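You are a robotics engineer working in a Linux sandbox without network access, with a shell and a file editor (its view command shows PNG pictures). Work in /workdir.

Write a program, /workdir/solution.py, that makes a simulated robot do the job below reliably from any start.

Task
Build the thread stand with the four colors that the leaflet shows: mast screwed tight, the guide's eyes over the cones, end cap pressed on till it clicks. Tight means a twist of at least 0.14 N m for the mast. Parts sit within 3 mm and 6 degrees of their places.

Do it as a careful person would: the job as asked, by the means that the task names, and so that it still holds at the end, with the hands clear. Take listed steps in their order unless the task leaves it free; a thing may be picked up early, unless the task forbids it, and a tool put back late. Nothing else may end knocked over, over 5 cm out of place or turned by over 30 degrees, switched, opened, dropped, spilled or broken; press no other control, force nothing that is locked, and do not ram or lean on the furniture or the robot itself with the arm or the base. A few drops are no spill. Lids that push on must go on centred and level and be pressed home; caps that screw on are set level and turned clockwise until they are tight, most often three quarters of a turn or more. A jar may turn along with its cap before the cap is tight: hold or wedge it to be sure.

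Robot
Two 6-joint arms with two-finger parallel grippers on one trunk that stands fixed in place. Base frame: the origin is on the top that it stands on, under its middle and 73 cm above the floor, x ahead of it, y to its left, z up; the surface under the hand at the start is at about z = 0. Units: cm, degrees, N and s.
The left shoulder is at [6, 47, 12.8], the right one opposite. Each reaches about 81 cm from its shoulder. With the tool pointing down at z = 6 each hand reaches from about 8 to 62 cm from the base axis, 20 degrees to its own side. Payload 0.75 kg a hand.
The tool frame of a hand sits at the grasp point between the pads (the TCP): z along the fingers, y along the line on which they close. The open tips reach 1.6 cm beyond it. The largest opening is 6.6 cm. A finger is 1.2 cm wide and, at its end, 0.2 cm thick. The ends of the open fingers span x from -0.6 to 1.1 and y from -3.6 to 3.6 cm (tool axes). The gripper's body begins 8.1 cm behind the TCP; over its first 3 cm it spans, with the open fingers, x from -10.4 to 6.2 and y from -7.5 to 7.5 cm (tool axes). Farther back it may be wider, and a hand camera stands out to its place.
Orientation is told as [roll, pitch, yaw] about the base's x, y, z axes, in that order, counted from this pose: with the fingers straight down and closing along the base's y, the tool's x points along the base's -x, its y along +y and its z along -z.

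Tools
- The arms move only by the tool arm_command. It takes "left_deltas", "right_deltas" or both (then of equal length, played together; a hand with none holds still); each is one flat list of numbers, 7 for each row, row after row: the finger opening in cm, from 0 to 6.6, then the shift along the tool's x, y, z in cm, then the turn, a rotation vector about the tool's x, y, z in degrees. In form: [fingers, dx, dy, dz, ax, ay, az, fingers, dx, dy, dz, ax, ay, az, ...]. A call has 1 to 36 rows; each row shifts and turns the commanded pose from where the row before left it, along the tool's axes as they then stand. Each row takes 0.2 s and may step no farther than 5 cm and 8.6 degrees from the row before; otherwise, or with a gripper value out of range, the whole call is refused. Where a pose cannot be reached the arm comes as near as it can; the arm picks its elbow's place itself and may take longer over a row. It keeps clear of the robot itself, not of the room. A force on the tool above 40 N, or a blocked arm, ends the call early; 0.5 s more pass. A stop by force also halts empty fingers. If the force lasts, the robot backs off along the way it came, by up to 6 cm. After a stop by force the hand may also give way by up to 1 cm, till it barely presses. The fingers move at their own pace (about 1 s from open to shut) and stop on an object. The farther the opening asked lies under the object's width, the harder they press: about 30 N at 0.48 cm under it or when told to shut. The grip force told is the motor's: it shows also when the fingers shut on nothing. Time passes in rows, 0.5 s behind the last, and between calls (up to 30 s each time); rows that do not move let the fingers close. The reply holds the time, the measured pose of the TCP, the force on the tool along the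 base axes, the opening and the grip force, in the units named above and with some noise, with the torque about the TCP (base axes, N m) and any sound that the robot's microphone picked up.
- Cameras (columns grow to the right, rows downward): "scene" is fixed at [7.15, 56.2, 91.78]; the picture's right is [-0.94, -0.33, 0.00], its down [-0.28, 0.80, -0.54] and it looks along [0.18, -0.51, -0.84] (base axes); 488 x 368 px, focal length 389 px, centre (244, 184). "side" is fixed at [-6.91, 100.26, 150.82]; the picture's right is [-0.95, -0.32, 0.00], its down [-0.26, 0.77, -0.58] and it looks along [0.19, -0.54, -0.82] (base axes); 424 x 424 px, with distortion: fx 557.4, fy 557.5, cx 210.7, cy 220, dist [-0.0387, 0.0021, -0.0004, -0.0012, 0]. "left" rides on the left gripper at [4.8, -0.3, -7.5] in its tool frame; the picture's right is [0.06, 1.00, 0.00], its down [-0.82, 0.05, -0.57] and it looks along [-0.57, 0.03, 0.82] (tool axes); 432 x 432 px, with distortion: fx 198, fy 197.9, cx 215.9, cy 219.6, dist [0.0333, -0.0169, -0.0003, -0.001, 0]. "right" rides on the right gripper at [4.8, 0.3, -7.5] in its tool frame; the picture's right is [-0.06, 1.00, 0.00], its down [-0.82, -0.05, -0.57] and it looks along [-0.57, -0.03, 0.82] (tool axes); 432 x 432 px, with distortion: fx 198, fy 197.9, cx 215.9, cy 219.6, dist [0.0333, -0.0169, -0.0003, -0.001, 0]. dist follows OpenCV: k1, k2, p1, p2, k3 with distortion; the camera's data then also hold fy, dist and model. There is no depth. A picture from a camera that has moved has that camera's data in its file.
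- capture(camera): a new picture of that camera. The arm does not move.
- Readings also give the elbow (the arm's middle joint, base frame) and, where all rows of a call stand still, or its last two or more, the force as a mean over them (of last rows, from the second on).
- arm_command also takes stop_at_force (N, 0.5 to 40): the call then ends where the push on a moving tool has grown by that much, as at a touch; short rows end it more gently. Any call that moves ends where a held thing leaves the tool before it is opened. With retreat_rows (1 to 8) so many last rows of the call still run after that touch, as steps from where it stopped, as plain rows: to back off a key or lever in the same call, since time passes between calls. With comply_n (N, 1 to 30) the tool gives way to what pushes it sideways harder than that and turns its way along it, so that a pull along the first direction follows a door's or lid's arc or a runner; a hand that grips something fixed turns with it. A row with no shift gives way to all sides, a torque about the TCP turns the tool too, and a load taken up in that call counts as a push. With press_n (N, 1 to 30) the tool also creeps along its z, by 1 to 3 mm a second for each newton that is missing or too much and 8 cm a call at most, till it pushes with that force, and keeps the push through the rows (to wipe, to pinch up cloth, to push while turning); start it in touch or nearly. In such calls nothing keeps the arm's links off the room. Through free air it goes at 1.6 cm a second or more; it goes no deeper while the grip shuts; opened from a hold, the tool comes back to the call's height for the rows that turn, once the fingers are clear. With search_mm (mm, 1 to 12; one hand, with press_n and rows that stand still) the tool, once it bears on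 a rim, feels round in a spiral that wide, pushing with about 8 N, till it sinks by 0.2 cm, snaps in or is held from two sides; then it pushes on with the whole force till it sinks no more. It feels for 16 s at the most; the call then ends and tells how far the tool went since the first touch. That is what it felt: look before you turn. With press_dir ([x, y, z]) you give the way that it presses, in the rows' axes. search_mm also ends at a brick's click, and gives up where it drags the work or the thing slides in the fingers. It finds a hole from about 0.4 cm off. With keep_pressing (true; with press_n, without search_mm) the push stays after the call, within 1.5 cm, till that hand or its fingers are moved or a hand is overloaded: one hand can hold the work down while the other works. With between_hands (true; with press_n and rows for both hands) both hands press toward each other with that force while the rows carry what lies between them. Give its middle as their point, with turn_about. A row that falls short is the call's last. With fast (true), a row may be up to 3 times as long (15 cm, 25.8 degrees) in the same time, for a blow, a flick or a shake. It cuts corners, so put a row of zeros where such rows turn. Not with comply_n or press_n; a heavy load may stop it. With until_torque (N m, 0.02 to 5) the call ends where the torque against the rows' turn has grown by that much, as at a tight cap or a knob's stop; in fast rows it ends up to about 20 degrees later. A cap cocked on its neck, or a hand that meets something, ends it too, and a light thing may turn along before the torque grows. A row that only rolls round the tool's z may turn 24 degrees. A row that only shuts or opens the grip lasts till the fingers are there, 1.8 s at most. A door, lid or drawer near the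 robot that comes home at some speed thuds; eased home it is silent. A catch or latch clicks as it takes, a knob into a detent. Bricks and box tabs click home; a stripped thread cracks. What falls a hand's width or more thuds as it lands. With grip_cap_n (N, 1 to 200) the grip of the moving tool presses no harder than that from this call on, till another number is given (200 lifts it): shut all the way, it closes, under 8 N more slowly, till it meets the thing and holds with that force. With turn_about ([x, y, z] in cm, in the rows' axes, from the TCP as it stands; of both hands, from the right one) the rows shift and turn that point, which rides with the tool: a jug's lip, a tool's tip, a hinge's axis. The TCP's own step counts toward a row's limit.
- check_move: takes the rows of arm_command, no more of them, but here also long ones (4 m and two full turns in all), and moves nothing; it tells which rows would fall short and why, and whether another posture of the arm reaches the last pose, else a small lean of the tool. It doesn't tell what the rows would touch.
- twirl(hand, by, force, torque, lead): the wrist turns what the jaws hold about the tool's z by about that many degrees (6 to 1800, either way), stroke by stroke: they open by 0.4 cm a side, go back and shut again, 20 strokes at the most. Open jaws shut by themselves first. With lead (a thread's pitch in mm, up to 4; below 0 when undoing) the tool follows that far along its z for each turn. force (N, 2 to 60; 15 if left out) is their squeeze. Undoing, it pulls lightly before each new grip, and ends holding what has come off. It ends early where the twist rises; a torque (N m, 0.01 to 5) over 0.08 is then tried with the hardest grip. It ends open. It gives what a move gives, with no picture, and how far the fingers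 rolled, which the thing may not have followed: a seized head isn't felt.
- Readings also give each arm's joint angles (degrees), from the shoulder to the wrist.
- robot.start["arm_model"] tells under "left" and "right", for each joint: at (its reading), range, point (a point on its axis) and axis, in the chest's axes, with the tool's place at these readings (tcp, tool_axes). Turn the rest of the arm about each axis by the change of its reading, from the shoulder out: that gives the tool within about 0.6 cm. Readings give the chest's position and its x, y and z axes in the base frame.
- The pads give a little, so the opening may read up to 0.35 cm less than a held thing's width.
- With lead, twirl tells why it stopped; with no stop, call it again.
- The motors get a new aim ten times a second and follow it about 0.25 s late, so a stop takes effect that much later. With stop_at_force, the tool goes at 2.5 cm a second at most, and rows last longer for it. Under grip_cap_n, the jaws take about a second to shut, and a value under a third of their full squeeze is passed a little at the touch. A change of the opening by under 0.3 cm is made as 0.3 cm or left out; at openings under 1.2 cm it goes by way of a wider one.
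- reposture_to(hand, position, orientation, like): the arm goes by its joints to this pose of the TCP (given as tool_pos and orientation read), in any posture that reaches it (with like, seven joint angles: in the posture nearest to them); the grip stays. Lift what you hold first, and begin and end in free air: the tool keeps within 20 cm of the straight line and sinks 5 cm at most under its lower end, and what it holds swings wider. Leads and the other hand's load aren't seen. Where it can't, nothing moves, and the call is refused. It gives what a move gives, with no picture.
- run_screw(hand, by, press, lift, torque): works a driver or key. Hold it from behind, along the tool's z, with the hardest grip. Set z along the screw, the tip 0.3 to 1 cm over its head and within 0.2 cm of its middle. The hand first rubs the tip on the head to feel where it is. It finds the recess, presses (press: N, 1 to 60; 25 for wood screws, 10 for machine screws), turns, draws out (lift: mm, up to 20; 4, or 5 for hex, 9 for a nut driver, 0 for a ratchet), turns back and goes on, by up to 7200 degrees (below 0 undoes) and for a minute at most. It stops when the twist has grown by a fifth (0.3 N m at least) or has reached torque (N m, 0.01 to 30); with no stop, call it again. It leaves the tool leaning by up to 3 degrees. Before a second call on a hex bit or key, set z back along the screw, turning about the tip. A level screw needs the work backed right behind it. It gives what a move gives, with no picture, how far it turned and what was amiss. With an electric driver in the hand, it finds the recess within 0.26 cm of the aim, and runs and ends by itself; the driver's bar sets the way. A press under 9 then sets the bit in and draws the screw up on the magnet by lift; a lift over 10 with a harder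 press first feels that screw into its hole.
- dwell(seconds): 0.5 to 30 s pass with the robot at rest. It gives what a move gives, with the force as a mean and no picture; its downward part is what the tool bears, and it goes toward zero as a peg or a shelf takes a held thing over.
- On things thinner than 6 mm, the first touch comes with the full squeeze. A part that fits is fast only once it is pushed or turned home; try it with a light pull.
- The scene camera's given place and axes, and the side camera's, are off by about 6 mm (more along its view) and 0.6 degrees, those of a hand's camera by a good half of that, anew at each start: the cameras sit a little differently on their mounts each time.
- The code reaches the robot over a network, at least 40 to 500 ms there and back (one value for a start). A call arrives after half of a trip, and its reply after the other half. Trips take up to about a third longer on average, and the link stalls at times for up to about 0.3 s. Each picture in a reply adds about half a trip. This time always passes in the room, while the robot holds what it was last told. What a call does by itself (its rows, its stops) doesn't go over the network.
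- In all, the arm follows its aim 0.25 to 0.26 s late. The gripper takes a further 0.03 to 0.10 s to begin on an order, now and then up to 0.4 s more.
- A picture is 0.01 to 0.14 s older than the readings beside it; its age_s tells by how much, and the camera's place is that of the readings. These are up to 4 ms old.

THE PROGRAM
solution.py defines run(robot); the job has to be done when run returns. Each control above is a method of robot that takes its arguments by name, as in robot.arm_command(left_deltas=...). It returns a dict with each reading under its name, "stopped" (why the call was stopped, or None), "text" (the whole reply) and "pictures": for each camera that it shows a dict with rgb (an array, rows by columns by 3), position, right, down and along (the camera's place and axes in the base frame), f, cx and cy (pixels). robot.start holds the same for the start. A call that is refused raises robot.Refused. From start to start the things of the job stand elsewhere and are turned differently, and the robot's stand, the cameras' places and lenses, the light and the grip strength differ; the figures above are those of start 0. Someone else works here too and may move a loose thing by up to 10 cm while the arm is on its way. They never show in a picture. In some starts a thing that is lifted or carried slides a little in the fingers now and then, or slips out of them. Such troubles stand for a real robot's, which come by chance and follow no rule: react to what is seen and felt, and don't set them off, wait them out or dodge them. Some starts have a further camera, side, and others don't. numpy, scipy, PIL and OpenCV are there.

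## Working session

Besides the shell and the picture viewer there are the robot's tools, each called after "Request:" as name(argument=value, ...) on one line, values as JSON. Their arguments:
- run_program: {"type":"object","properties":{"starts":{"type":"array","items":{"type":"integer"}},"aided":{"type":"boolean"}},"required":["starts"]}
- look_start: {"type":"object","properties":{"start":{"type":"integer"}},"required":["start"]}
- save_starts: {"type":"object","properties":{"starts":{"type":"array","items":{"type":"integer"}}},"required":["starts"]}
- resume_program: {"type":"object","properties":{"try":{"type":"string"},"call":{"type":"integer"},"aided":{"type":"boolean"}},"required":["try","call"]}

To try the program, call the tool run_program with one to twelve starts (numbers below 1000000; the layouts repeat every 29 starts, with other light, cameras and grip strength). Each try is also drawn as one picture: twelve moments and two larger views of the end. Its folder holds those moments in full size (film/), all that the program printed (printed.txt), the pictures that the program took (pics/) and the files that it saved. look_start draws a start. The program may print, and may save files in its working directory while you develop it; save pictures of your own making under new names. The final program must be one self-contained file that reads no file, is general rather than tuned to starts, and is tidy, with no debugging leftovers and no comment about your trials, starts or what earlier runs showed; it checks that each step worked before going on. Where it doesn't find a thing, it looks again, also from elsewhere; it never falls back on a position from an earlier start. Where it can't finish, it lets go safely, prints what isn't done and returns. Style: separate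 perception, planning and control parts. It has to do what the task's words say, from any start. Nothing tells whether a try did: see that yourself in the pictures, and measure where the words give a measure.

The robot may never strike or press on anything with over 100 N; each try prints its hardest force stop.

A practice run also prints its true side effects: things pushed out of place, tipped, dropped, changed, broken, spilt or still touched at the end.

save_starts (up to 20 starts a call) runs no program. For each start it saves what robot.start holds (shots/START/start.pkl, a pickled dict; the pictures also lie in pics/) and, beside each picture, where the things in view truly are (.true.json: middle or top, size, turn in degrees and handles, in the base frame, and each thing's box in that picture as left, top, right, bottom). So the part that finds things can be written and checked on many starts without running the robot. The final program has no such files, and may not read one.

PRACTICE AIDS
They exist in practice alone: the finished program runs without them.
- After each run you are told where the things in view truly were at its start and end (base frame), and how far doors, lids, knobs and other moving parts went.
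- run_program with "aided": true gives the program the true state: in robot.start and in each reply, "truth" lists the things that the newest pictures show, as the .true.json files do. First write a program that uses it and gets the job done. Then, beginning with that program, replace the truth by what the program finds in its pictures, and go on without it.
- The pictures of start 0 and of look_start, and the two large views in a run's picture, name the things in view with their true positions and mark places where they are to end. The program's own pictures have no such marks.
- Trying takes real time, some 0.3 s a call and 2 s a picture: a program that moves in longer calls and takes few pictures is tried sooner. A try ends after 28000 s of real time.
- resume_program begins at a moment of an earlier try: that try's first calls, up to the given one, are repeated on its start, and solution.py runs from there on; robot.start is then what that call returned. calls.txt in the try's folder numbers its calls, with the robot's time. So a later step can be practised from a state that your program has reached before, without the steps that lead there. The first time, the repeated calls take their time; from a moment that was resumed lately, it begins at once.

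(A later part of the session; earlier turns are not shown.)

```bash
cd /workdir && cat src/65_plan.py src/60_space.py
```

```text
# ======================================================================================
# Planning: steps, holds and relays
# ======================================================================================
LIFT = 4.0
HOVER = 1.6


class Hold:
    """The tool's pose on a part, the part's width between the pads, and how little it is liked."""

    def __init__(self, pose, width, cost=0.0):
        self.pose, self.width = pose, width
        self.lean = angle_between(pose.axis, -UP)
        self.cost = cost + (self.lean / 15) ** 2
        self.wide, self.loose = min(width + 2.1, FULL_OPENING), min(width + 1.4, FULL_OPENING)


def held(load, width):
    """The hold that the hand has on its load."""
    pose = load.pose.inverse()
    return Hold(flat_pose(0, 0, 0, 90 - heading(pose.R[:, 1])) @ pose if load.shape.spins else pose, width)


def round_holds(height, width, leans, back=0.0, cost=0.0):
    return [Hold(tool_pose(UP * height, 0, lean) @ Pose((0, 0, -back)), width, cost) for lean in leans]


def guide_holds(y, width, cost=0.0):
    """Holds across the guide's stem or hub, as low as the finger tips allow. The camera should look
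    at it steeply and from the hub's side, or else the bar hides much."""
    holds = []
    for yaw, lean in itertools.product((90, -90), np.radians(range(-40, 41, 10))):
        pose = tool_pose((0, y, 0.25 + 1.6 * np.cos(lean) + 0.65 * abs(np.sin(lean))), yaw, np.degrees(lean))
        flatness = max(0, np.degrees(lean) - 10) / 12
        holds.append(Hold(pose.shifted(pose.axis * [0, -0.6, 0]), width, cost + flatness ** 2 + (1 + flatness) * (yaw == 90)))
    return holds


class Handling:
    """How a sort of part is held and fitted. It meets its pin `entry` above its seat and goes on if it is
    within `play` of it, in a hold that leans by `lean` at most. Set down tipped by up to `slack`, it rights
    itself. `relay` is the cost of setting it down on its way."""

    def __init__(self, holds, entry, play, lean, slack, relay=6.0):
        self.holds, self.entry, self.play, self.lean, self.slack, self.relay = holds, entry, play, lean, slack, relay


HANDLING = {
    HOLDER: Handling(round_holds(2.4, 3.8, (0, 10, 20, 30, 40), 0.2) + round_holds(2.0, 3.9, (-60, 60)), 6.2, 0.18, 43, 22),
    MAST: Handling(round_holds(19.6, 2.5, (0, 8, 15, 22, 30)), 0.86, 0.11, 36, 0, relay=40.0),
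    GUIDE: Handling(guide_holds(-2.9, 1.2) + guide_holds(0.0, 2.6, 3.0), 2.55, 0.14, 50, 0),
    CAP: Handling(round_holds(1.0, 2.1, (0, 10, 20, 30), 1.05) + round_holds(1.0, 2.1, (-55, 55), 1.05), 1.15, 0.16, 38, 22),
    **{cone: Handling(round_holds(7.2, 4.4, (0, 10, 20, 30, 40, 48)) + round_holds(6.5, 4.4, (-52, -44, 44, 52), cost=1.0),
                      5.75, 0.5, 58, 8) for cone in CONES.values()},
}


class Search:
    """Where a pin may really be, as offsets from where it is seen, after each miss."""
    OFFSETS = block(np.linspace(-0.8, 0.8, 41), np.linspace(-0.8, 0.8, 41), (0,))

    def __init__(self, play):
        self.play, self.odds = play, (1 + np.sum(self.OFFSETS ** 2, 1) / (1.5 * play) ** 2) ** -2

    def missed(self, offset):
        self.odds *= 1 - 0.7 * np.exp(-np.sum((self.OFFSETS - offset)[:, :2] ** 2, 1) / self.play ** 2)

    def likeliest(self):
        return self.OFFSETS[ndimage.gaussian_filter(self.odds.reshape(41, 41), 2.5).argmax()]


class Step:
    """Fitting one part: its seat on the base, and the part that it goes onto."""

    def __init__(self, shape, on_support, support=BASE, support_seat=(0, 0, 0)):
        self.shape, self.on_support, self.support = shape, on_support, support
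        self.seat, self.handling = Pose(on_support + support_seat), HANDLING[shape]

    def stations(self, base):
        """Poses of the part on its pin, from the seat upward."""
        return [base @ self.seat.raised(height) for height in np.arange(0, self.handling.entry, 1.0)]

    def accepts(self, base, pose):
        """Whether a part at this pose sits on the seat."""
        at = (base @ self.seat).inverse() @ pose
        wobble = 0.06 * self.seat.p[2]
        return (np.hypot(*at.p[:2]) < 0.45 + wobble and -0.9 < at.p[2] < 0.45
                and at.tilt < (4 if self.shape is MAST else 9) and (self.shape.spins or abs(at.yaw) < 2.5))


def assembly_steps(colours):
    """The leaflet's steps in their order. The mast's seat is the start of its thread."""
    mast = BOSS + UP * MAST_SEATED
    return ([Step(HOLDER, pin + UP * 0.1) for pin in PINS]
            + [Step(CONES[colour], pin + UP * 0.55) for colour, pin in zip(colours, PINS)]
            + [Step(MAST, BOSS + UP * MAST_STARTED), Step(GUIDE, UP * COLLAR[1], MAST, mast),
               Step(CAP, UP * HUB_HEIGHT, GUIDE, mast + UP * COLLAR[1])])


def look_alikes(shape, pose, count=24):
    """The poses in which a part looks just as in this one."""
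    if not shape.spins:
        return [pose]
    plain = Pose(pose.p, rot(UP * heading(pose.axis)) @ rot([0, pose.tilt, 0]))
    return [plain @ flat_pose(0, 0, 0, 360 * k / count) for k in range(count)]


def cheapest(options):
    return min(options, key=lambda option: option[0], default=(np.inf,))


class Planner:
    """Finds the easiest way to bring a part to its seat: straight there, or by way of a free spot,
    where it changes hands or holds."""

    def __init__(self, room, arms, step):
        self.room, self.arms, self.step, self.shape = room, arms, step, step.shape
        self.seat = room.one(BASE).pose @ step.seat
        self.candidates = [part for part in room.all(self.shape) if not part.seat]
        self.lone = self.candidates[0] if len(self.candidates) == 1 else None
        self.space = functools.cache(lambda arm, opening, ignore: Space(room, arm, opening, ignore=ignore))
        self.fitting, self.from_spot = functools.cache(self._fitting), functools.cache(self._from_spot)

    def lift(self, pose):
        """The shift that frees a part, also from its pin."""
        on_pin = np.hypot(*self.seat.local(pose.p)[:2]) < 2 and self.seat.local(pose.p)[2] > -1
        return self.seat.axis * (self.step.handling.entry + HOVER) if on_pin else UP * LIFT

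    def taking(self, arm, hold, pose, part, count=24, limit=np.inf):
        """(cost, tool pose) for picking a part up."""
        tools = [alike @ hold.pose for alike in look_alikes(self.shape, pose, count)]
        options = [((pose.tilt > 45) * (angle_between(tool.axis, -UP) / 25) ** 2, tool)
                   for tool in tools if abs(tool.R[2, 1]) < 0.4 and tool.axis[2] < -0.6]
        return self.space(arm, hold.wide, part).best(options, self.lift(pose), limit)

    def _fitting(self, arm, hold):
        """(cost, tool pose) for putting a held part on its seat."""
        if hold.lean > self.step.handling.lean:
            return np.inf, None
        options = [(hold.cost, alike @ hold.pose) for alike in look_alikes(self.shape, self.seat)]
        return self.space(arm, hold.loose, self.lone).best(options, self.seat.axis * (self.step.handling.entry + HOVER))

    def setting(self, arm, hold, spot, limit):
        """(cost, tool pose) for setting a held part down on a spot, tipped if the hold leans far."""
        tipped = min(self.step.handling.slack, max(0, hold.lean - 36)) * np.sign(hold.pose.axis[0])
        pose = Pose(R=rot([0, tipped, 0]))
        tips = (pose @ hold.pose)(finger_shape(round(hold.loose, 1)).corners)
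        tool = pose.raised(-min(pose(self.shape.corners)[:, 2].min(), tips[:, 2].min() - 0.1)) @ hold.pose
        options = [(hold.cost / 4, alike @ tool) for alike in look_alikes(self.shape, spot, 12)]
        return self.space(arm, hold.loose, self.lone).best(options, UP * LIFT, limit)

    def spots(self):
        """Poses on the board, or on the table before it, with room all round; the nearest to the seat first."""
        board, obstacles = self.room.board, self.space(self.arms[0], FULL_OPENING, self.lone).obstacles
        found, yaws = [], [0] if self.shape.spins else range(0, 360, 30)
        for x, y, yaw in itertools.product((-21, -18, -9, -6, -3, 0, 3, 6, 9), range(-36, 37, 4), yaws):
            pose = board @ flat_pose(x, y, 0, yaw)
            outline = pose(self.shape.corners[::3] * [1, 1, 0])[:, None] + ring(1.5, 0.0, count=4)
            ground = ground_height(board, outline)
            pose.p[2] = ground.max()
            if np.ptp(ground) == 0 and outline[..., 0].min() > 9 and self.shape.distance(pose.local(obstacles)) > 2.0:
                found.append(pose)
        return sorted(found, key=lambda pose: flat_distance(pose.p, self.seat.p))

    def finishes(self):
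        """The arms and holds that can fit the part, the best first: (cost, arm, hold)."""
        options = [(self.fitting(arm, hold)[0], arm, hold) for arm in self.arms for hold in self.step.handling.holds]
        return sorted((option for option in options if option[0] < np.inf), key=lambda option: option[0])

    def _from_spot(self, spot):
        best = self.finishes[0][0] + 12
        for cost, arm, hold in self.finishes:
            if cost < best:
                best = min(best, cost + self.taking(arm, hold, spot, self.lone, 12, best - cost)[0])
        return best if best < self.finishes[0][0] + 12 else np.inf

    def relaying(self, arm, hold, limit):
        """(cost, tool pose) for setting a held part down so that it gets to its seat from there."""
        best = (np.inf, None)
        floor = self.step.handling.relay + self.finishes[0][0] if self.finishes else np.inf
        for spot in self.spots if floor < limit else ():
            bound = min(limit, best[0] - 0.5) - floor
            cost, tool = self.setting(arm, hold, spot, bound) if bound > 0 else (np.inf, None)
            if tool:
                best = cheapest([best, (cost + self.step.handling.relay + self.from_spot(spot), tool)])
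        return best

    def destination(self, arm, hold):
        """Where to take a held part: (tool pose, whether that is its seat)."""
        cost, tool = self.fitting(arm, hold)
        relay = self.relaying(arm, hold, cost - 1)
        if min(cost, relay[0]) == np.inf:
            return self.aside(arm, hold), False
        return (relay[1], False) if relay[0] < cost - 1 else (tool, True)

    def aside(self, arm, hold):
        """A tool pose that sets a held part down on any free spot."""
        for spot in self.spots:
            tool = self.setting(arm, hold, spot, np.inf)[1]
            if tool:
                return tool
        raise Trouble(f"there is no room to set the {self.shape.name} down")

    def grasp(self):
        """Which part to pick up and how: (part, arm, hold, tool pose)."""
        takes = [(*self.taking(arm, hold, part.pose, part), part, arm, hold)
                 for part in self.candidates for arm in self.arms for hold in self.step.handling.holds]
        takes = sorted((take for take in takes if take[1]), key=lambda take: take[0] + take[4].cost / 4)
        best = cheapest((cost + self.fitting(arm, hold)[0], part, arm, hold, tool) for cost, tool, part, arm, hold in takes)
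        tried = set()
        for cost, tool, part, arm, hold in takes:
            if (arm, hold) not in tried:
                tried.add((arm, hold))
                best = cheapest([best, (cost + self.relaying(arm, hold, best[0] - cost - 0.5)[0], part, arm, hold, tool)])
        if best[0] == np.inf:
            raise Trouble(f"there is no {self.shape.name} that can be brought to its seat")
        return best[1:]


def thread_axis(base, mast):
    """The frame that the mast turns in, from where its collar is seen, half way down the thread."""
    collar = base.local(mast(UP * np.mean(COLLAR)))
    return base @ Pose((*collar[:2], BOSS[2] + (MAST_STARTED + MAST_SEATED) / 2))


def strokes(space, axis, hold):
    """The clockwise turns, in steps of 10 degrees, that a hand can make round the mast: lists of tool poses."""
    runs, last = [[]], None
    for angle in range(0, 720, 10):
        tool = axis @ flat_pose(0, 0, 0, -angle) @ hold
        q = space.posture(tool)
        if q is None or q[2] < 27 or abs(q[3]) > 50 or abs(q[5]) > 160:
            runs, q = runs + [[]], None
        elif last is not None and np.abs(q - last).max() > 30:
            runs.append([tool])
        else:
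            runs[-1].append(tool)
        last = q
    return runs


def stroke(space, axis, hold):
    return max(strokes(space, axis, hold), key=len)


def screwing_plan(room, arms, mast):
    """The arm and the hold that turn the mast best: (arm, hold)."""
    options = []
    for arm, hold in itertools.product(arms, round_holds(19.6, 2.5, (0, 4, 8, 12, 16, 22, 30))):
        space = Space(room, arm, hold.wide, ignore=mast)
        tools = stroke(space, mast.pose, hold.pose)
        if len(tools) > 5 and space.backed(tools[len(tools) // 2]):
            worst = max(strain(space.posture(tool) * [1, 1, 1, 1, 1, 0]) for tool in tools)
            options.append((40 / len(tools) + hold.lean / 5 + worst, arm, hold))
    if not options:
        raise Trouble("no hand can turn the mast")
    return cheapest(options)[1:]


def bar_plan(room, arms, guide):
    """The arm and the hold that best grip the fitted guide near an end of its bar: (arm, hold)."""
    holds = [Hold(tool_pose((x, -4.9, 1.2), yaw, lean), 1.0)
             for x in (-8.5, 8.5) for yaw in (0, 180) for lean in range(-30, 31, 15)]
    spaces = [Space(room, arm, holds[0].wide, ignore=guide) for arm in arms]
    best = cheapest((space.best([(hold.cost, guide.pose @ hold.pose)], UP)[0], space.arm, hold)
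                    for space in spaces for hold in holds)
    if best[0] == np.inf:
        raise Trouble("no hand can reach the guide's bar")
    return best[1:]


def side_views(space, point):
    """Up to three tool poses from which the hand's camera sees a point from close by and from different sides."""
    outward, found = heading(point - space.arm.chain.shoulder), []
    for side in (-70, 0, 70):
        tools = [tool_pose(point, outward + side + turn, lean) @ Pose((-1, 0, -back))
                 for turn in (-20, 0, 20) for lean in (10, 25, 40) for back in (8, 12)]
        options = [(strain(q) + abs(tool.tilt - 155) / 15 + np.linalg.norm(tool.p - point) / 4, tool)
                   for tool in tools for q in [space.posture(tool)] if q is not None and space.gap(q) > 2.5]
        found += cheapest(options)[1:]
    return found


def peeks(space, view, part):
    """Shifts of the hand after which a part shows well past the fingers and their load, the best first."""
    def cost(shift):
        edges = outlines(view, part.shape, part.pose.shifted(-shift), in_front, [])
        return np.linalg.norm(shift) - min(sum(len(points) for points, *_ in edges), 42) / 3

    def free(shift):
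        ways = [space.posture(view.tool.shifted(shift * share)) for share in (0.5, 1.0)]
        return not shift.any() or all(q is not None and space.gap(q) > 0.8 for q in ways)

    in_front = blockers(view, [])
    reaches = (2.0, 4.0) if cost(np.zeros(3)) <= -14 else (1.5, 3.0, 4.5, 6.0, 8.0)
    shifts = np.vstack([np.zeros(3)] + [ring(reach, 0.0, count=int(3 * reach)) for reach in reaches])
    return itertools.islice(filter(free, sorted(shifts, key=cost)), 5)
# ======================================================================================
# Planning: postures and free paths
# ======================================================================================
EASY_POSTURE = np.array([[-150, 150], [-95, 64], [20, 170], [-130, 130], [14, 118], [-165, 165]])
POSTURE_MARGIN = np.array([6, 6, 12, 6, 6, 6])
BACK_OFF = 6.0


def segment_distance(points, a, b):
    along = np.clip((points - a) @ (b - a) / ((b - a) @ (b - a)), 0, 1)
    return np.linalg.norm(points - a - along[:, None] * (b - a), axis=1).min(initial=99.0)


def strain(q):
    """How awkward a posture is: a stretched elbow, a twisted or straight wrist and joints near their limits."""
    spare = np.minimum(q - EASY_POSTURE[:, 0], EASY_POSTURE[:, 1] - q) / POSTURE_MARGIN
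    return ((max(0, 45 - q[2]) / 10) ** 2 + (q[3] / 45) ** 2 + (max(0, 30 - q[4]) / 8) ** 2 + (q[5] / 110) ** 2
            + 16 * max(0, 1 - spare.min()) ** 2)


def joint_distance(a, b):
    """About how far, in cm, the hand goes between two postures."""
    return np.abs((b - a) * [0.9, 0.9, 0.7, 0.35, 0.4, 0.25]).max(-1)


def joint_path(corners):
    steps = [np.linspace(a, b, int(joint_distance(a, b) / 1.2) + 2)[1:] for a, b in zip(corners, corners[1:])]
    return np.vstack([corners[0]] + steps)


def joint_steps(path, parts):
    """A path with each of its steps cut into parts."""
    return np.vstack([np.linspace(a, b, parts, endpoint=False) for a, b in zip(path, path[1:])])


class Space:
    """The room as one arm meets it, with what that arm carries."""

    def __init__(self, room, arm, opening, load=None, ignore=None, extra=()):
        self.arm, self.board, self.load, self.leaflets = arm, room.board, load, room.all(LEAFLET)
        clouds = [part.pose(part.shape.cloud) for part in room.others(ignore) if part.shape is not LEAFLET]
        self.obstacles = np.vstack([TRUNK.cloud[::3], *extra, *clouds])
        self.tall = self.obstacles[self.obstacles[:, 2] > 9]
        self.fingers = finger_shape(round(opening, 1))

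    def posture(self, pose):
        """Joint angles for a tool pose, or None where it isn't in easy reach."""
        q = self.arm.solve(pose)
        if q is None or (q < EASY_POSTURE[:, 0]).any() or (q > EASY_POSTURE[:, 1]).any():
            return None
        return q

    def gap(self, q, low=False):
        """The least distance of arm and load from anything. If `low`, the fingers may skim what is under them."""
        tool, joints = self.arm.place(q)
        body, fingers = tool(HAND_BODY.corners), tool(self.fingers.corners)
        hand = np.vstack([body, fingers])
        local = tool.local(self.obstacles)
        skim = (fingers[:, 2] - ground_height(self.board, fingers)).min()
        beside = local[self.obstacles[:, 2] > fingers[:, 2].min() - 0.1] if low else local
        gaps = [HAND_BODY.distance(local), self.fingers.distance(beside) + 0.6 * low,
                (body[:, 2] - ground_height(self.board, body)).min(), 6.0 if low and skim > 0 else skim,
                flat_distance(tool.p, joints[1]) - 12, ([68, 88] - np.abs(hand[:, :2])).min(),
                segment_distance(self.tall, joints[3], joints[4]) - 4.5,
                segment_distance(self.tall, joints[2], joints[3]) - 3.5,
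                segment_distance(self.tall, joints[1], joints[2]) - 3.5]
        if self.load:
            pose = tool @ self.load.pose
            corners = pose(self.load.shape.corners[::4])
            hand = np.vstack([hand, corners])
            gaps += [self.load.shape.distance(pose.local(self.obstacles)),
                     (corners[:, 2] - ground_height(self.board, corners)).min()]
        return min(gaps + [LEAFLET.distance(leaflet.pose.local(hand)) - 0.5 for leaflet in self.leaflets])

    def backed(self, pose, distance=BACK_OFF):
        """A tool pose drawn back along the fingers, leaning outward as far as it takes to reach it; or None."""
        back = pose @ Pose((0, 0, -distance))
        outward = cross(unit((pose.p - self.arm.chain.shoulder) * [1, 1, 0]), UP)
        options = (back.turned(outward * lean) for lean in range(0, 21, 4))
        return next((option for option in options if self.posture(option) is not None), None)

    def best(self, options, rise, limit=np.inf):
        """Of (cost, tool pose) options to work at and `rise` (a vector) above, the least awkward: (cost, pose)."""
        rated = []
        for cost, pose in options:
            top = self.posture(pose.shifted(rise))
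            q = None if top is None else self.posture(pose)
            if q is not None:
                rated.append((cost + max(strain(q), strain(top)), pose, q, top))
        best = (limit, None)
        for cost, pose, q, top in sorted(rated, key=lambda option: option[0]):
            if cost >= best[0]:
                break
            gap = self.gap(q, low=True)
            back = self.backed(pose) if gap > 0.8 else None
            if back:
                gap = min([gap] + [self.gap(way, low=True) for way in (top, (q + top) / 2, self.posture(back))])
                if gap > 0.8 and cost + max(0, 3 - gap) ** 2 < best[0]:
                    best = (cost + max(0, 3 - gap) ** 2, pose)
        return best if best[1] else (np.inf, None)

    def _lifted(self, q, height):
        """This posture with the hand raised, and drawn in toward the shoulder as far as needed."""
        pose = self.arm.place(q)[0]
        inward = unit((self.arm.chain.shoulder - pose.p) * [1, 1, 0])
        options = (self.posture(pose.raised(height).shifted(inward * back)) for back in range(0, 18, 3))
        return next((found for found in options if found is not None), None)

    def _waypoints(self, start, goal):
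        """Postures over both ends and scattered about the way between them."""
        found = [self._lifted(end, height) for end in (start, goal) for height in (4, 8, 13, 19, 26)]
        chance = np.random.default_rng(0)
        for share in np.linspace(0, 1, 90):
            pose = self.arm.place(start + share * (goal - start))[0]
            if self.load is not None and self.load.shape in (MAST, GUIDE):
                pose = Pose(pose.p, swing((pose @ self.load.pose).axis, UP) @ pose.R)
            found.append(self.posture(pose.shifted(chance.uniform((-18, -18, -2), (18, 18, 14)))))
        return [q for q in found if q is not None]

    def route(self, start, goal, clearance):
        """A short path between two postures that keeps a clearance, less only near its ends; or None."""
        ends = [min(clearance, self.gap(q)) - 0.15 for q in (start, goal)]

        def clear(q):
            ramps = (end + 0.1 * clearance * max(0, joint_distance(at, q) - 5) for end, at in zip(ends, (start, goal)))
            return self.gap(q) >= min(clearance, *ramps)

        def free(a, b):
            return all(clear(q) for q in np.random.default_rng(0).permutation(joint_path([a, b])))

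        if free(start, goal):
            return joint_path([start, goal])
        nodes = np.array([start, goal] + [q for q in self._waypoints(start, goal) if clear(q)])
        lengths, checked = joint_distance(nodes[:, None], nodes[None]) + 6.0, set()
        while True:
            before, order = dijkstra(lengths, indices=1, return_predecessors=True)[1], [0]
            if before[0] < 0:
                return None
            while order[-1] != 1:
                order.append(before[order[-1]])
            for a, b in zip(order, order[1:]):
                if (a, b) not in checked and not free(nodes[a], nodes[b]):
                    lengths[a, b] = lengths[b, a] = 0
                    break
                checked.add((a, b))
            else:
                return joint_path(nodes[order])
```

```bash
cd /workdir && cat src/70_control.py src/80_worker.py src/90_run.py
```

```text
# ======================================================================================
# Control: moving soft arms accurately
# ======================================================================================
class Arm:
    """One arm. Its joints trail their commands by a sag and by a play that follows the last move."""
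    SAG = np.array([0.0, -0.88, -0.45, 0.0, 0.0, 0.0])
    PLAY = np.array([0.16, 0.75, 0.38, 0.17, 0.17, 0.16])
    FINE = np.array([0.0, 0.3, 0.3, 1.0, 1.0, 0.0])  # how fit each joint is for small steps
    STIFFNESS = np.array([43.0, 265.0, 227.0, 10.4, 37.0, 10.4])  # N m a radian

    def __init__(self, hand, calibration):
        self.hand, self.calibration, self.chain = hand, calibration, calibration.chains[hand]
        self.way, self.aim = np.zeros(6), None
        self.grip, self.load, self.width = FULL_OPENING, None, None

    def note(self, reply):
        turn = Rotation.from_euler("xyz", reply[self.hand + "_orientation"], degrees=True).as_matrix()
        self.read = Pose(reply[self.hand + "_tool_pos"], turn @ TOOL_DOWN)
        self.opening = reply[self.hand + "_opening"]
        self.force = np.array(reply[self.hand + "_contact_force"])
        self.torque = np.array(reply[self.hand + "_torque"])
        joints, finer = np.array(reply[self.hand + "_joint angles"])[Chain.JOINTS], self.chain.inverse(self.read)
        self.read_q = finer if finer is not None and np.abs(finer - joints).max() < 2 else joints

    def resume(self):
        """Takes the command to be where a free arm's would be."""
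        self.aim = self.read_q + self.SAG + self.way * self.PLAY

    @property
    def q(self):
        return self.read_q + self.calibration.offsets(self.hand, self.read_q)

    @property
    def pose(self):
        return self.place(self.q)[0]

    def place(self, q):
        """The true tool pose and a point on each joint's axis, for true joint angles."""
        tool, _, joints = self.chain.forward(q)
        return tool.shifted(self.calibration.shift(self.hand)), joints

    def solve(self, pose):
        return self.chain.inverse(pose.shifted(-self.calibration.shift(self.hand)))

    def line(self, start, goal):
        """Postures along a straight line between two tool poses."""
        count = int(max(np.linalg.norm(goal.p - start.p), np.linalg.norm(rotvec(start.R.T @ goal.R)) / 4) / 1.5) + 2
        path = [self.solve(start.toward(goal, share)) for share in np.linspace(0, 1, count)]
        if any(q is None for q in path):
            raise Trouble("a place is out of reach")

    def steer(self, q, point):
        """The joints' steps for each cm that a point of the tool is to go along x, y and z."""
        tool, axes, joints = self.chain.forward(q)
        return self.FINE[:, None] * np.linalg.pinv(Chain.jacobian(axes, joints, tool(point))[3:] * self.FINE)

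    def bend(self, q, force):
        """How far the joints' command must lie beyond a posture for the tool to push with a force."""
        tool, axes, joints = self.chain.forward(q)
        return np.degrees(cross(axes, tool.p - joints) @ force / 100 / self.STIFFNESS)

    def cloud(self):
        tool, joints = self.place(self.q)
        links = np.vstack([np.linspace(joints[1], joints[2], 12), np.linspace(joints[2], joints[4], 12)])
        hand = np.vstack([HAND_BODY.cloud[::5], finger_shape(round(self.opening, 1)).cloud[::3]])
        return np.vstack([tool(hand)] + [links + 4 * side for side in np.vstack([np.eye(3), -np.eye(3)])])

    def paced(self, path, speed):
        """The path cut into rows of at most `speed` cm, with a gentle start and end."""
        poses = [self.chain.forward(q)[0] for q in path]
        length = np.r_[0, np.cumsum([max(np.linalg.norm(b.p - a.p), 0.55 * np.linalg.norm(rotvec(a.R.T @ b.R)), 1e-6)
                                     for a, b in zip(poses, poses[1:])])]
        steps = next(s for s in (np.minimum(np.minimum(np.arange(1, n + 1), np.arange(n, 0, -1) - 0.4) / 2.5, 1)
                                 for n in itertools.count(1)) if speed * s.sum() >= length[-1])
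        at = np.cumsum(steps) / steps.sum() * length[-1]
        return np.stack([np.interp(at, length, path[:, j]) for j in range(6)], 1)

    def rows(self, postures):
        """The rows that take the arm through these true postures."""
        rows, last, pose = [], self.q, self.chain.forward(self.aim)[0]
        for q in postures:
            moves = np.abs(q - last) > 0.15 * self.PLAY
            self.way, last = np.where(moves, np.sign(q - last), self.way), np.where(moves, q, last)
            offsets = self.calibration.offsets(self.hand, q - self.calibration.offsets(self.hand, q))
            self.aim = q - offsets + self.SAG + self.way * self.PLAY
            goal = self.chain.forward(self.aim)[0]
            count = int(max(np.linalg.norm(goal.p - pose.p) / 4.9, np.linalg.norm(rotvec(pose.R.T @ goal.R)) / 8.5)) + 1
            for k in range(count):
                step = pose.toward(goal, k / count).inverse() @ pose.toward(goal, (k + 1) / count)
                rows.append([self.grip, *step.p, *rotvec(step.R)])
            pose = goal
        return rows

    def still(self, count=1):
        return [[self.grip, 0, 0, 0, 0, 0, 0]] * count


class Hands:
    """Both arms and their cameras."""

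    def __init__(self, robot):
        self.robot = robot
        self.calibration = Calibration({hand: Chain(robot.start, hand) for hand in ("left", "right")})
        self.arms = self.left, self.right = [Arm(hand, self.calibration) for hand in ("left", "right")]
        self.gains = {hand: np.ones(3) for hand in ("left", "right")}
        self.heard = ""
        self.note(robot.start)
        for arm in self.arms:
            arm.resume()

    def other(self, arm):
        return self.right if arm is self.left else self.left

    def note(self, reply):
        self.heard += str(reply.get("heard") or "")
        for arm in self.arms:
            arm.note(reply)
        return reply

    def send(self, rows, **options):
        """Plays rows for one or both arms; tells whether they ended at the torque asked for."""
        count = max(len(own) for own in rows.values())
        rows = {arm: own + arm.still(count - len(own)) for arm, own in rows.items()}
        for first in range(0, count, 36):
            deltas = {arm.hand + "_deltas": [float(v) for row in own[first:first + 36] for v in row]
                      for arm, own in rows.items()}
            stopped = self.note(self.robot.arm_command(**deltas, **options))["stopped"]
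            if stopped:
                for arm in rows:
                    arm.way, arm.aim = np.zeros(6), arm.read_q.copy()
                if "until_torque" in options and "torque" in stopped:
                    return True
                raise Trouble(stopped)
        return False

    def follow(self, paths, speed=3.5, free=True, **options):
        """Moves arms along paths of true postures. `free` tells that nothing is in the way."""
        stopped = self.send({arm: arm.rows(arm.paced(path, speed)) for arm, path in paths.items()}, **options)
        if free and not stopped:
            for arm in paths:
                arm.resume()
        return stopped

    def set_grip(self, arm, opening, **options):
        arm.grip = float(np.clip(opening, 0, FULL_OPENING))
        self.send({arm: arm.still(2)}, **options)

    def relax(self, arm):
        """Takes out of the command whatever pushes on the work, so that nothing springs on release."""
        arm.way = np.zeros(6)
        self.send({arm: arm.rows([arm.q]) + arm.still()})

    def nudge(self, arm, shift, point):
        """A small step of a point of the tool. It goes most of the way sideways, so as not to overshoot."""
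        q, arm.way = arm.q, arm.way * (arm.FINE > 0)
        self.follow({arm: np.array([q, q + arm.steer(q, point) @ (shift * [0.8, 0.8, 1.0])])})

    def picture(self, arm):
        picture = self.robot.capture(camera=arm.hand)["pictures"][arm.hand]
        view = View(picture, arm.hand, arm.read_q, arm.read, arm.opening)
        self.gains[arm.hand] = view.balance(self.gains[arm.hand])
        return view

    def look(self, arm):
        view = self.picture(arm)
        self.calibration.add(view)
        return view
# ======================================================================================
# Control: looking, picking and placing
# ======================================================================================
# Tool poses (x, y, z, yaw, lean) of the left hand, mirrored for the right one, that overlook the table.
INNER_SURVEY = [(27, 17, 30, -35, 0), (31, 19, 30, -80, -12), (30, 24, 30, 100, 0)]
OUTER_SURVEY = [(26, 20, 30, 10, 15), (35, 30, 30, -20, -7), (36, 38, 31, 80, -5), (30, 47, 31, 30, -10),
                (38, 50, 30, -70, 12)]
PARKING = [(25, 36, 33, -20, 0), (24, 28, 35, -35, 0), (30, 44, 35, -10, 0), (32, 32, 38, -25, 0)]
EMPTY = 0.4  # fingers shut farther than this hold nothing


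def mirrored(arm, spot, shift=(0, 0, 0)):
    x, y, z, yaw, lean = spot
    side = 1 if arm.hand == "left" else -1
    return tool_pose(np.array([x, side * y, z]) + shift, side * yaw, lean)


class Worker:
    """Single moves of the hands among the parts."""

    def __init__(self, robot):
        self.hands = Hands(robot)
        self.arms, self.room = self.hands.arms, Room(self.hands.calibration)

    def space(self, arm):
        return Space(self.room, arm, max(arm.grip, arm.opening), arm.load, extra=[self.hands.other(arm).cloud()])

    def travel(self, arm, pose):
        space, goal = self.space(arm), arm.solve(pose)
        if goal is not None and space.gap(goal, low=True) > 0.3:
            for clearance, speed in ((3.5, 3.6), (1.5, 2.2)):
                path = space.route(arm.q, goal, clearance)
                if path is not None:
                    self.hands.follow({arm: path}, speed)
                    return
        raise Trouble(f"there is no free way for the {arm.hand} hand")

    def slide(self, arm, *poses, speed=2.0, free=True):
        """Moves along straight lines."""
        path = [arm.line(start, goal) for start, goal in zip((arm.pose,) + poses, poses)]
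        self.hands.follow({arm: np.vstack(path)}, speed, free)

    def settle(self, arm, pose, tolerance):
        """Brings the fingers to where a pose has them, within a tolerance sideways."""
        for _ in range(4):
            miss = pose.p - arm.pose.p
            if np.hypot(*miss[:2]) < tolerance and abs(miss[2]) < 0.2:
                return
            self.hands.nudge(arm, miss, (0, 0, 0))

    def park(self, arm):
        spots, space = [mirrored(arm, spot) for spot in PARKING], self.space(arm)
        if min(np.linalg.norm(arm.pose.p - spot.p) for spot in spots) > 2:
            self.travel(arm, max(spots, key=lambda spot: min(space.gap(arm.solve(spot)), 4.0)))

    def back_off(self, arm):
        space = self.space(arm)
        pose = space.backed(arm.pose) or space.backed(arm.pose, BACK_OFF / 2)
        if pose:
            self.slide(arm, pose, speed=1.6, free=False)
            arm.resume()

    def look(self, arm):
        view = self.hands.look(arm)
        if arm.load:
            if arm.opening < EMPTY:
                raise Trouble(f"the {arm.load.shape.name} has slipped out of the fingers")
            if fit_load(view, arm.load, self.room.parts):
                arm.width = arm.opening
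            arm.load.doubted = abs(arm.opening - arm.width) > 0.15
        self.room.check(view)
        return view

    def sweep(self, arms, spots, shift, take):
        """Pictures from survey poses, which lie above everything on the table."""
        views = []
        for spot in spots:
            self.hands.follow({arm: joint_path([arm.q, arm.solve(mirrored(arm, spot, shift))]) for arm in arms}, 4.2)
            views += [take(arm) for arm in arms]
        return views

    def first_survey(self):
        """Looks over the table, calibrates the arms on the board and finds the parts."""
        hands, calibration = self.hands, self.hands.calibration
        views = [hands.picture(arm) for arm in self.arms]
        hands.follow({arm: joint_path([arm.q, arm.q - [0, 10, 0, 0, 0, 0]]) for arm in self.arms})
        for shift in ((0, 0, 0), (2, 0, 2), (-2, 0, 1)):
            views += self.sweep(self.arms, INNER_SURVEY, np.array(shift), hands.picture)
            calibration.seed_board(views)
            views += self.sweep(self.arms, OUTER_SURVEY, shift + self.board_shift(), hands.picture)
            if calibration.solve(views) > 0.9:
                self.room.take_stock(views)
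                return views
        raise Trouble("the arms can't be calibrated on the board")

    def board_shift(self):
        return np.array([0.0, np.clip(self.room.board.p[1], -10, 10), 0.0])

    def survey(self, turn, step=None):
        """Looks over the table again with the empty hands, from other places for each turn."""
        arms = [arm for arm in self.arms if not arm.load]
        shift = np.array([(0, 0, 2), (3, 0, 2), (-2, 0, 3)][turn % 3])
        for arm in sorted(self.arms, key=lambda arm: abs(arm.pose.p[1])):
            self.park(arm)
        for arm in arms:
            arm.grip = FULL_OPENING
            self.travel(arm, mirrored(arm, INNER_SURVEY[0], shift))
        views = self.sweep(arms, INNER_SURVEY, shift, self.hands.look)
        views += self.sweep(arms, OUTER_SURVEY, shift + self.board_shift(), self.hands.look)
        self.room.take_stock(views, [arm.load.shape for arm in self.arms if arm.load], step)
        return views

    def inspect(self, part):
        """Tells from close by, and from several sides, how a small part lies."""
        arm = min(self.arms, key=lambda arm: flat_distance(arm.chain.shoulder, part.middle))
        self.park(self.hands.other(arm))
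        arm.grip, views = FULL_OPENING, []
        for pose in side_views(self.space(arm), part.middle):
            self.travel(arm, pose)
            views.append(self.look(arm))
        floor = np.r_[part.middle[:2], ground_height(self.room.board, part.middle)]
        self.room.parts.remove(part)
        fit = fit_resting(views, part.shape, [part.pose] + [pose.shifted(floor) for pose in rest_poses(part.shape)], self.room)
        if not fit.holds():
            raise Trouble(f"the {part.shape.name} is not where it was")
        part.pose = fit.pose
        self.room.parts.append(part)

    def pick(self, part, arm, hold, tool, lift):
        """Picks a part up, unless a last look shows that it has to be planned anew."""
        self.park(self.hands.other(arm))
        arm.grip, before = hold.wide, part.pose
        self.travel(arm, self.space(arm).backed(tool))
        if not self.room.refit(part, [self.look(arm)]):
            raise Trouble(f"the {part.shape.name} is not where it was")
        planned, tool = tool, part.pose @ before.inverse() @ tool
        if np.linalg.norm(tool.p - planned.p) > 1.0:
            return
        self.slide(arm, tool @ Pose((0, 0, -0.5)))
        self.settle(arm, tool, 0.18)
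        self.hands.set_grip(arm, 0)
        if abs(arm.opening - hold.width) > 0.7:
            raise Trouble(f"the fingers did not close on the {part.shape.name} as they should")
        self.take_over(arm, part)
        righted = arm.pose.turned(rotvec(swing(part.pose.axis, lift)) * (part.shape is MAST), part.pose.p)
        self.slide(arm, righted, righted.shifted(lift), speed=1.2)
        self.look(arm)

    def take_over(self, arm, part):
        self.room.parts.remove(part)
        arm.load, arm.width = Part(part.shape, arm.pose.inverse() @ part.pose), arm.opening

    def release(self, arm, pose):
        """Lets go of the load, which should come to rest at a pose, and sees where it is."""
        part = Part(arm.load.shape, pose)
        self.hands.relax(arm)
        arm.load = None
        self.room.parts.append(part)
        self.hands.set_grip(arm, arm.opening + 1.5)
        arm.resume()
        self.back_off(arm)
        view = self.look(arm)
        if not self.room.refit(part, [view]):
            raise Trouble(f"the {part.shape.name} is not where it was put")
        return view

    def put_down(self, arm, tool):
        self.travel(arm, tool.raised(LIFT))
        self.look(arm)
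        ground = ground_height(self.room.board, tool.p)
        tool = tool.raised(ground - (tool @ arm.load.pose)(arm.load.shape.corners)[:, 2].min())
        self.slide(arm, tool.raised(0.6))
        self.slide(arm, tool.raised(-0.35), speed=0.5, free=False)
        pose = arm.pose @ arm.load.pose
        self.release(arm, flat_pose(*pose.p[:2], ground, pose.yaw))

    def recover(self):
        """After trouble: forgets a load that is gone, opens empty hands and draws them clear."""
        self.hands.send({arm: arm.still() for arm in self.arms}, grip_cap_n=200)
        for arm in self.arms:
            if arm.opening < EMPTY:
                arm.load = None
            if not arm.load and arm.grip == 0:
                self.hands.relax(arm)
                self.hands.set_grip(arm, arm.opening + 2)
            if arm.load and self.space(arm).gap(arm.q) < 1:
                poses = [arm.pose.raised(height) for height in np.arange(0, HANDLING[arm.load.shape].entry + 1.5, 0.5)]
                self.slide(arm, [pose for pose in poses if arm.solve(pose) is not None][-1], speed=1.2, free=False)
            elif not arm.load and self.space(arm).gap(arm.q) < 2.5:
                self.back_off(arm)
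            arm.resume()
def run(robot):
    assembler, troubles = Assembler(robot), (Trouble, robot.Refused)
    steps = None
    try:
        colours = assembler.read_leaflet()
        print("The leaflet shows:", ", ".join(colours))
        steps = assembly_steps(colours)
        while steps:
            assembler.persist(steps[0], troubles)
            steps.pop(0)
        print("The thread stand is built.")
    except troubles as trouble:
        left = "the whole stand" if steps is None else ", ".join(step.shape.name for step in steps)
        print(f"Stopped: {trouble}. Not done: {left}.")
    try:
        assembler.clear_hands(steps[0] if steps else None)
    except troubles as trouble:
        print(f"The hands are not parked: {trouble}.")
```

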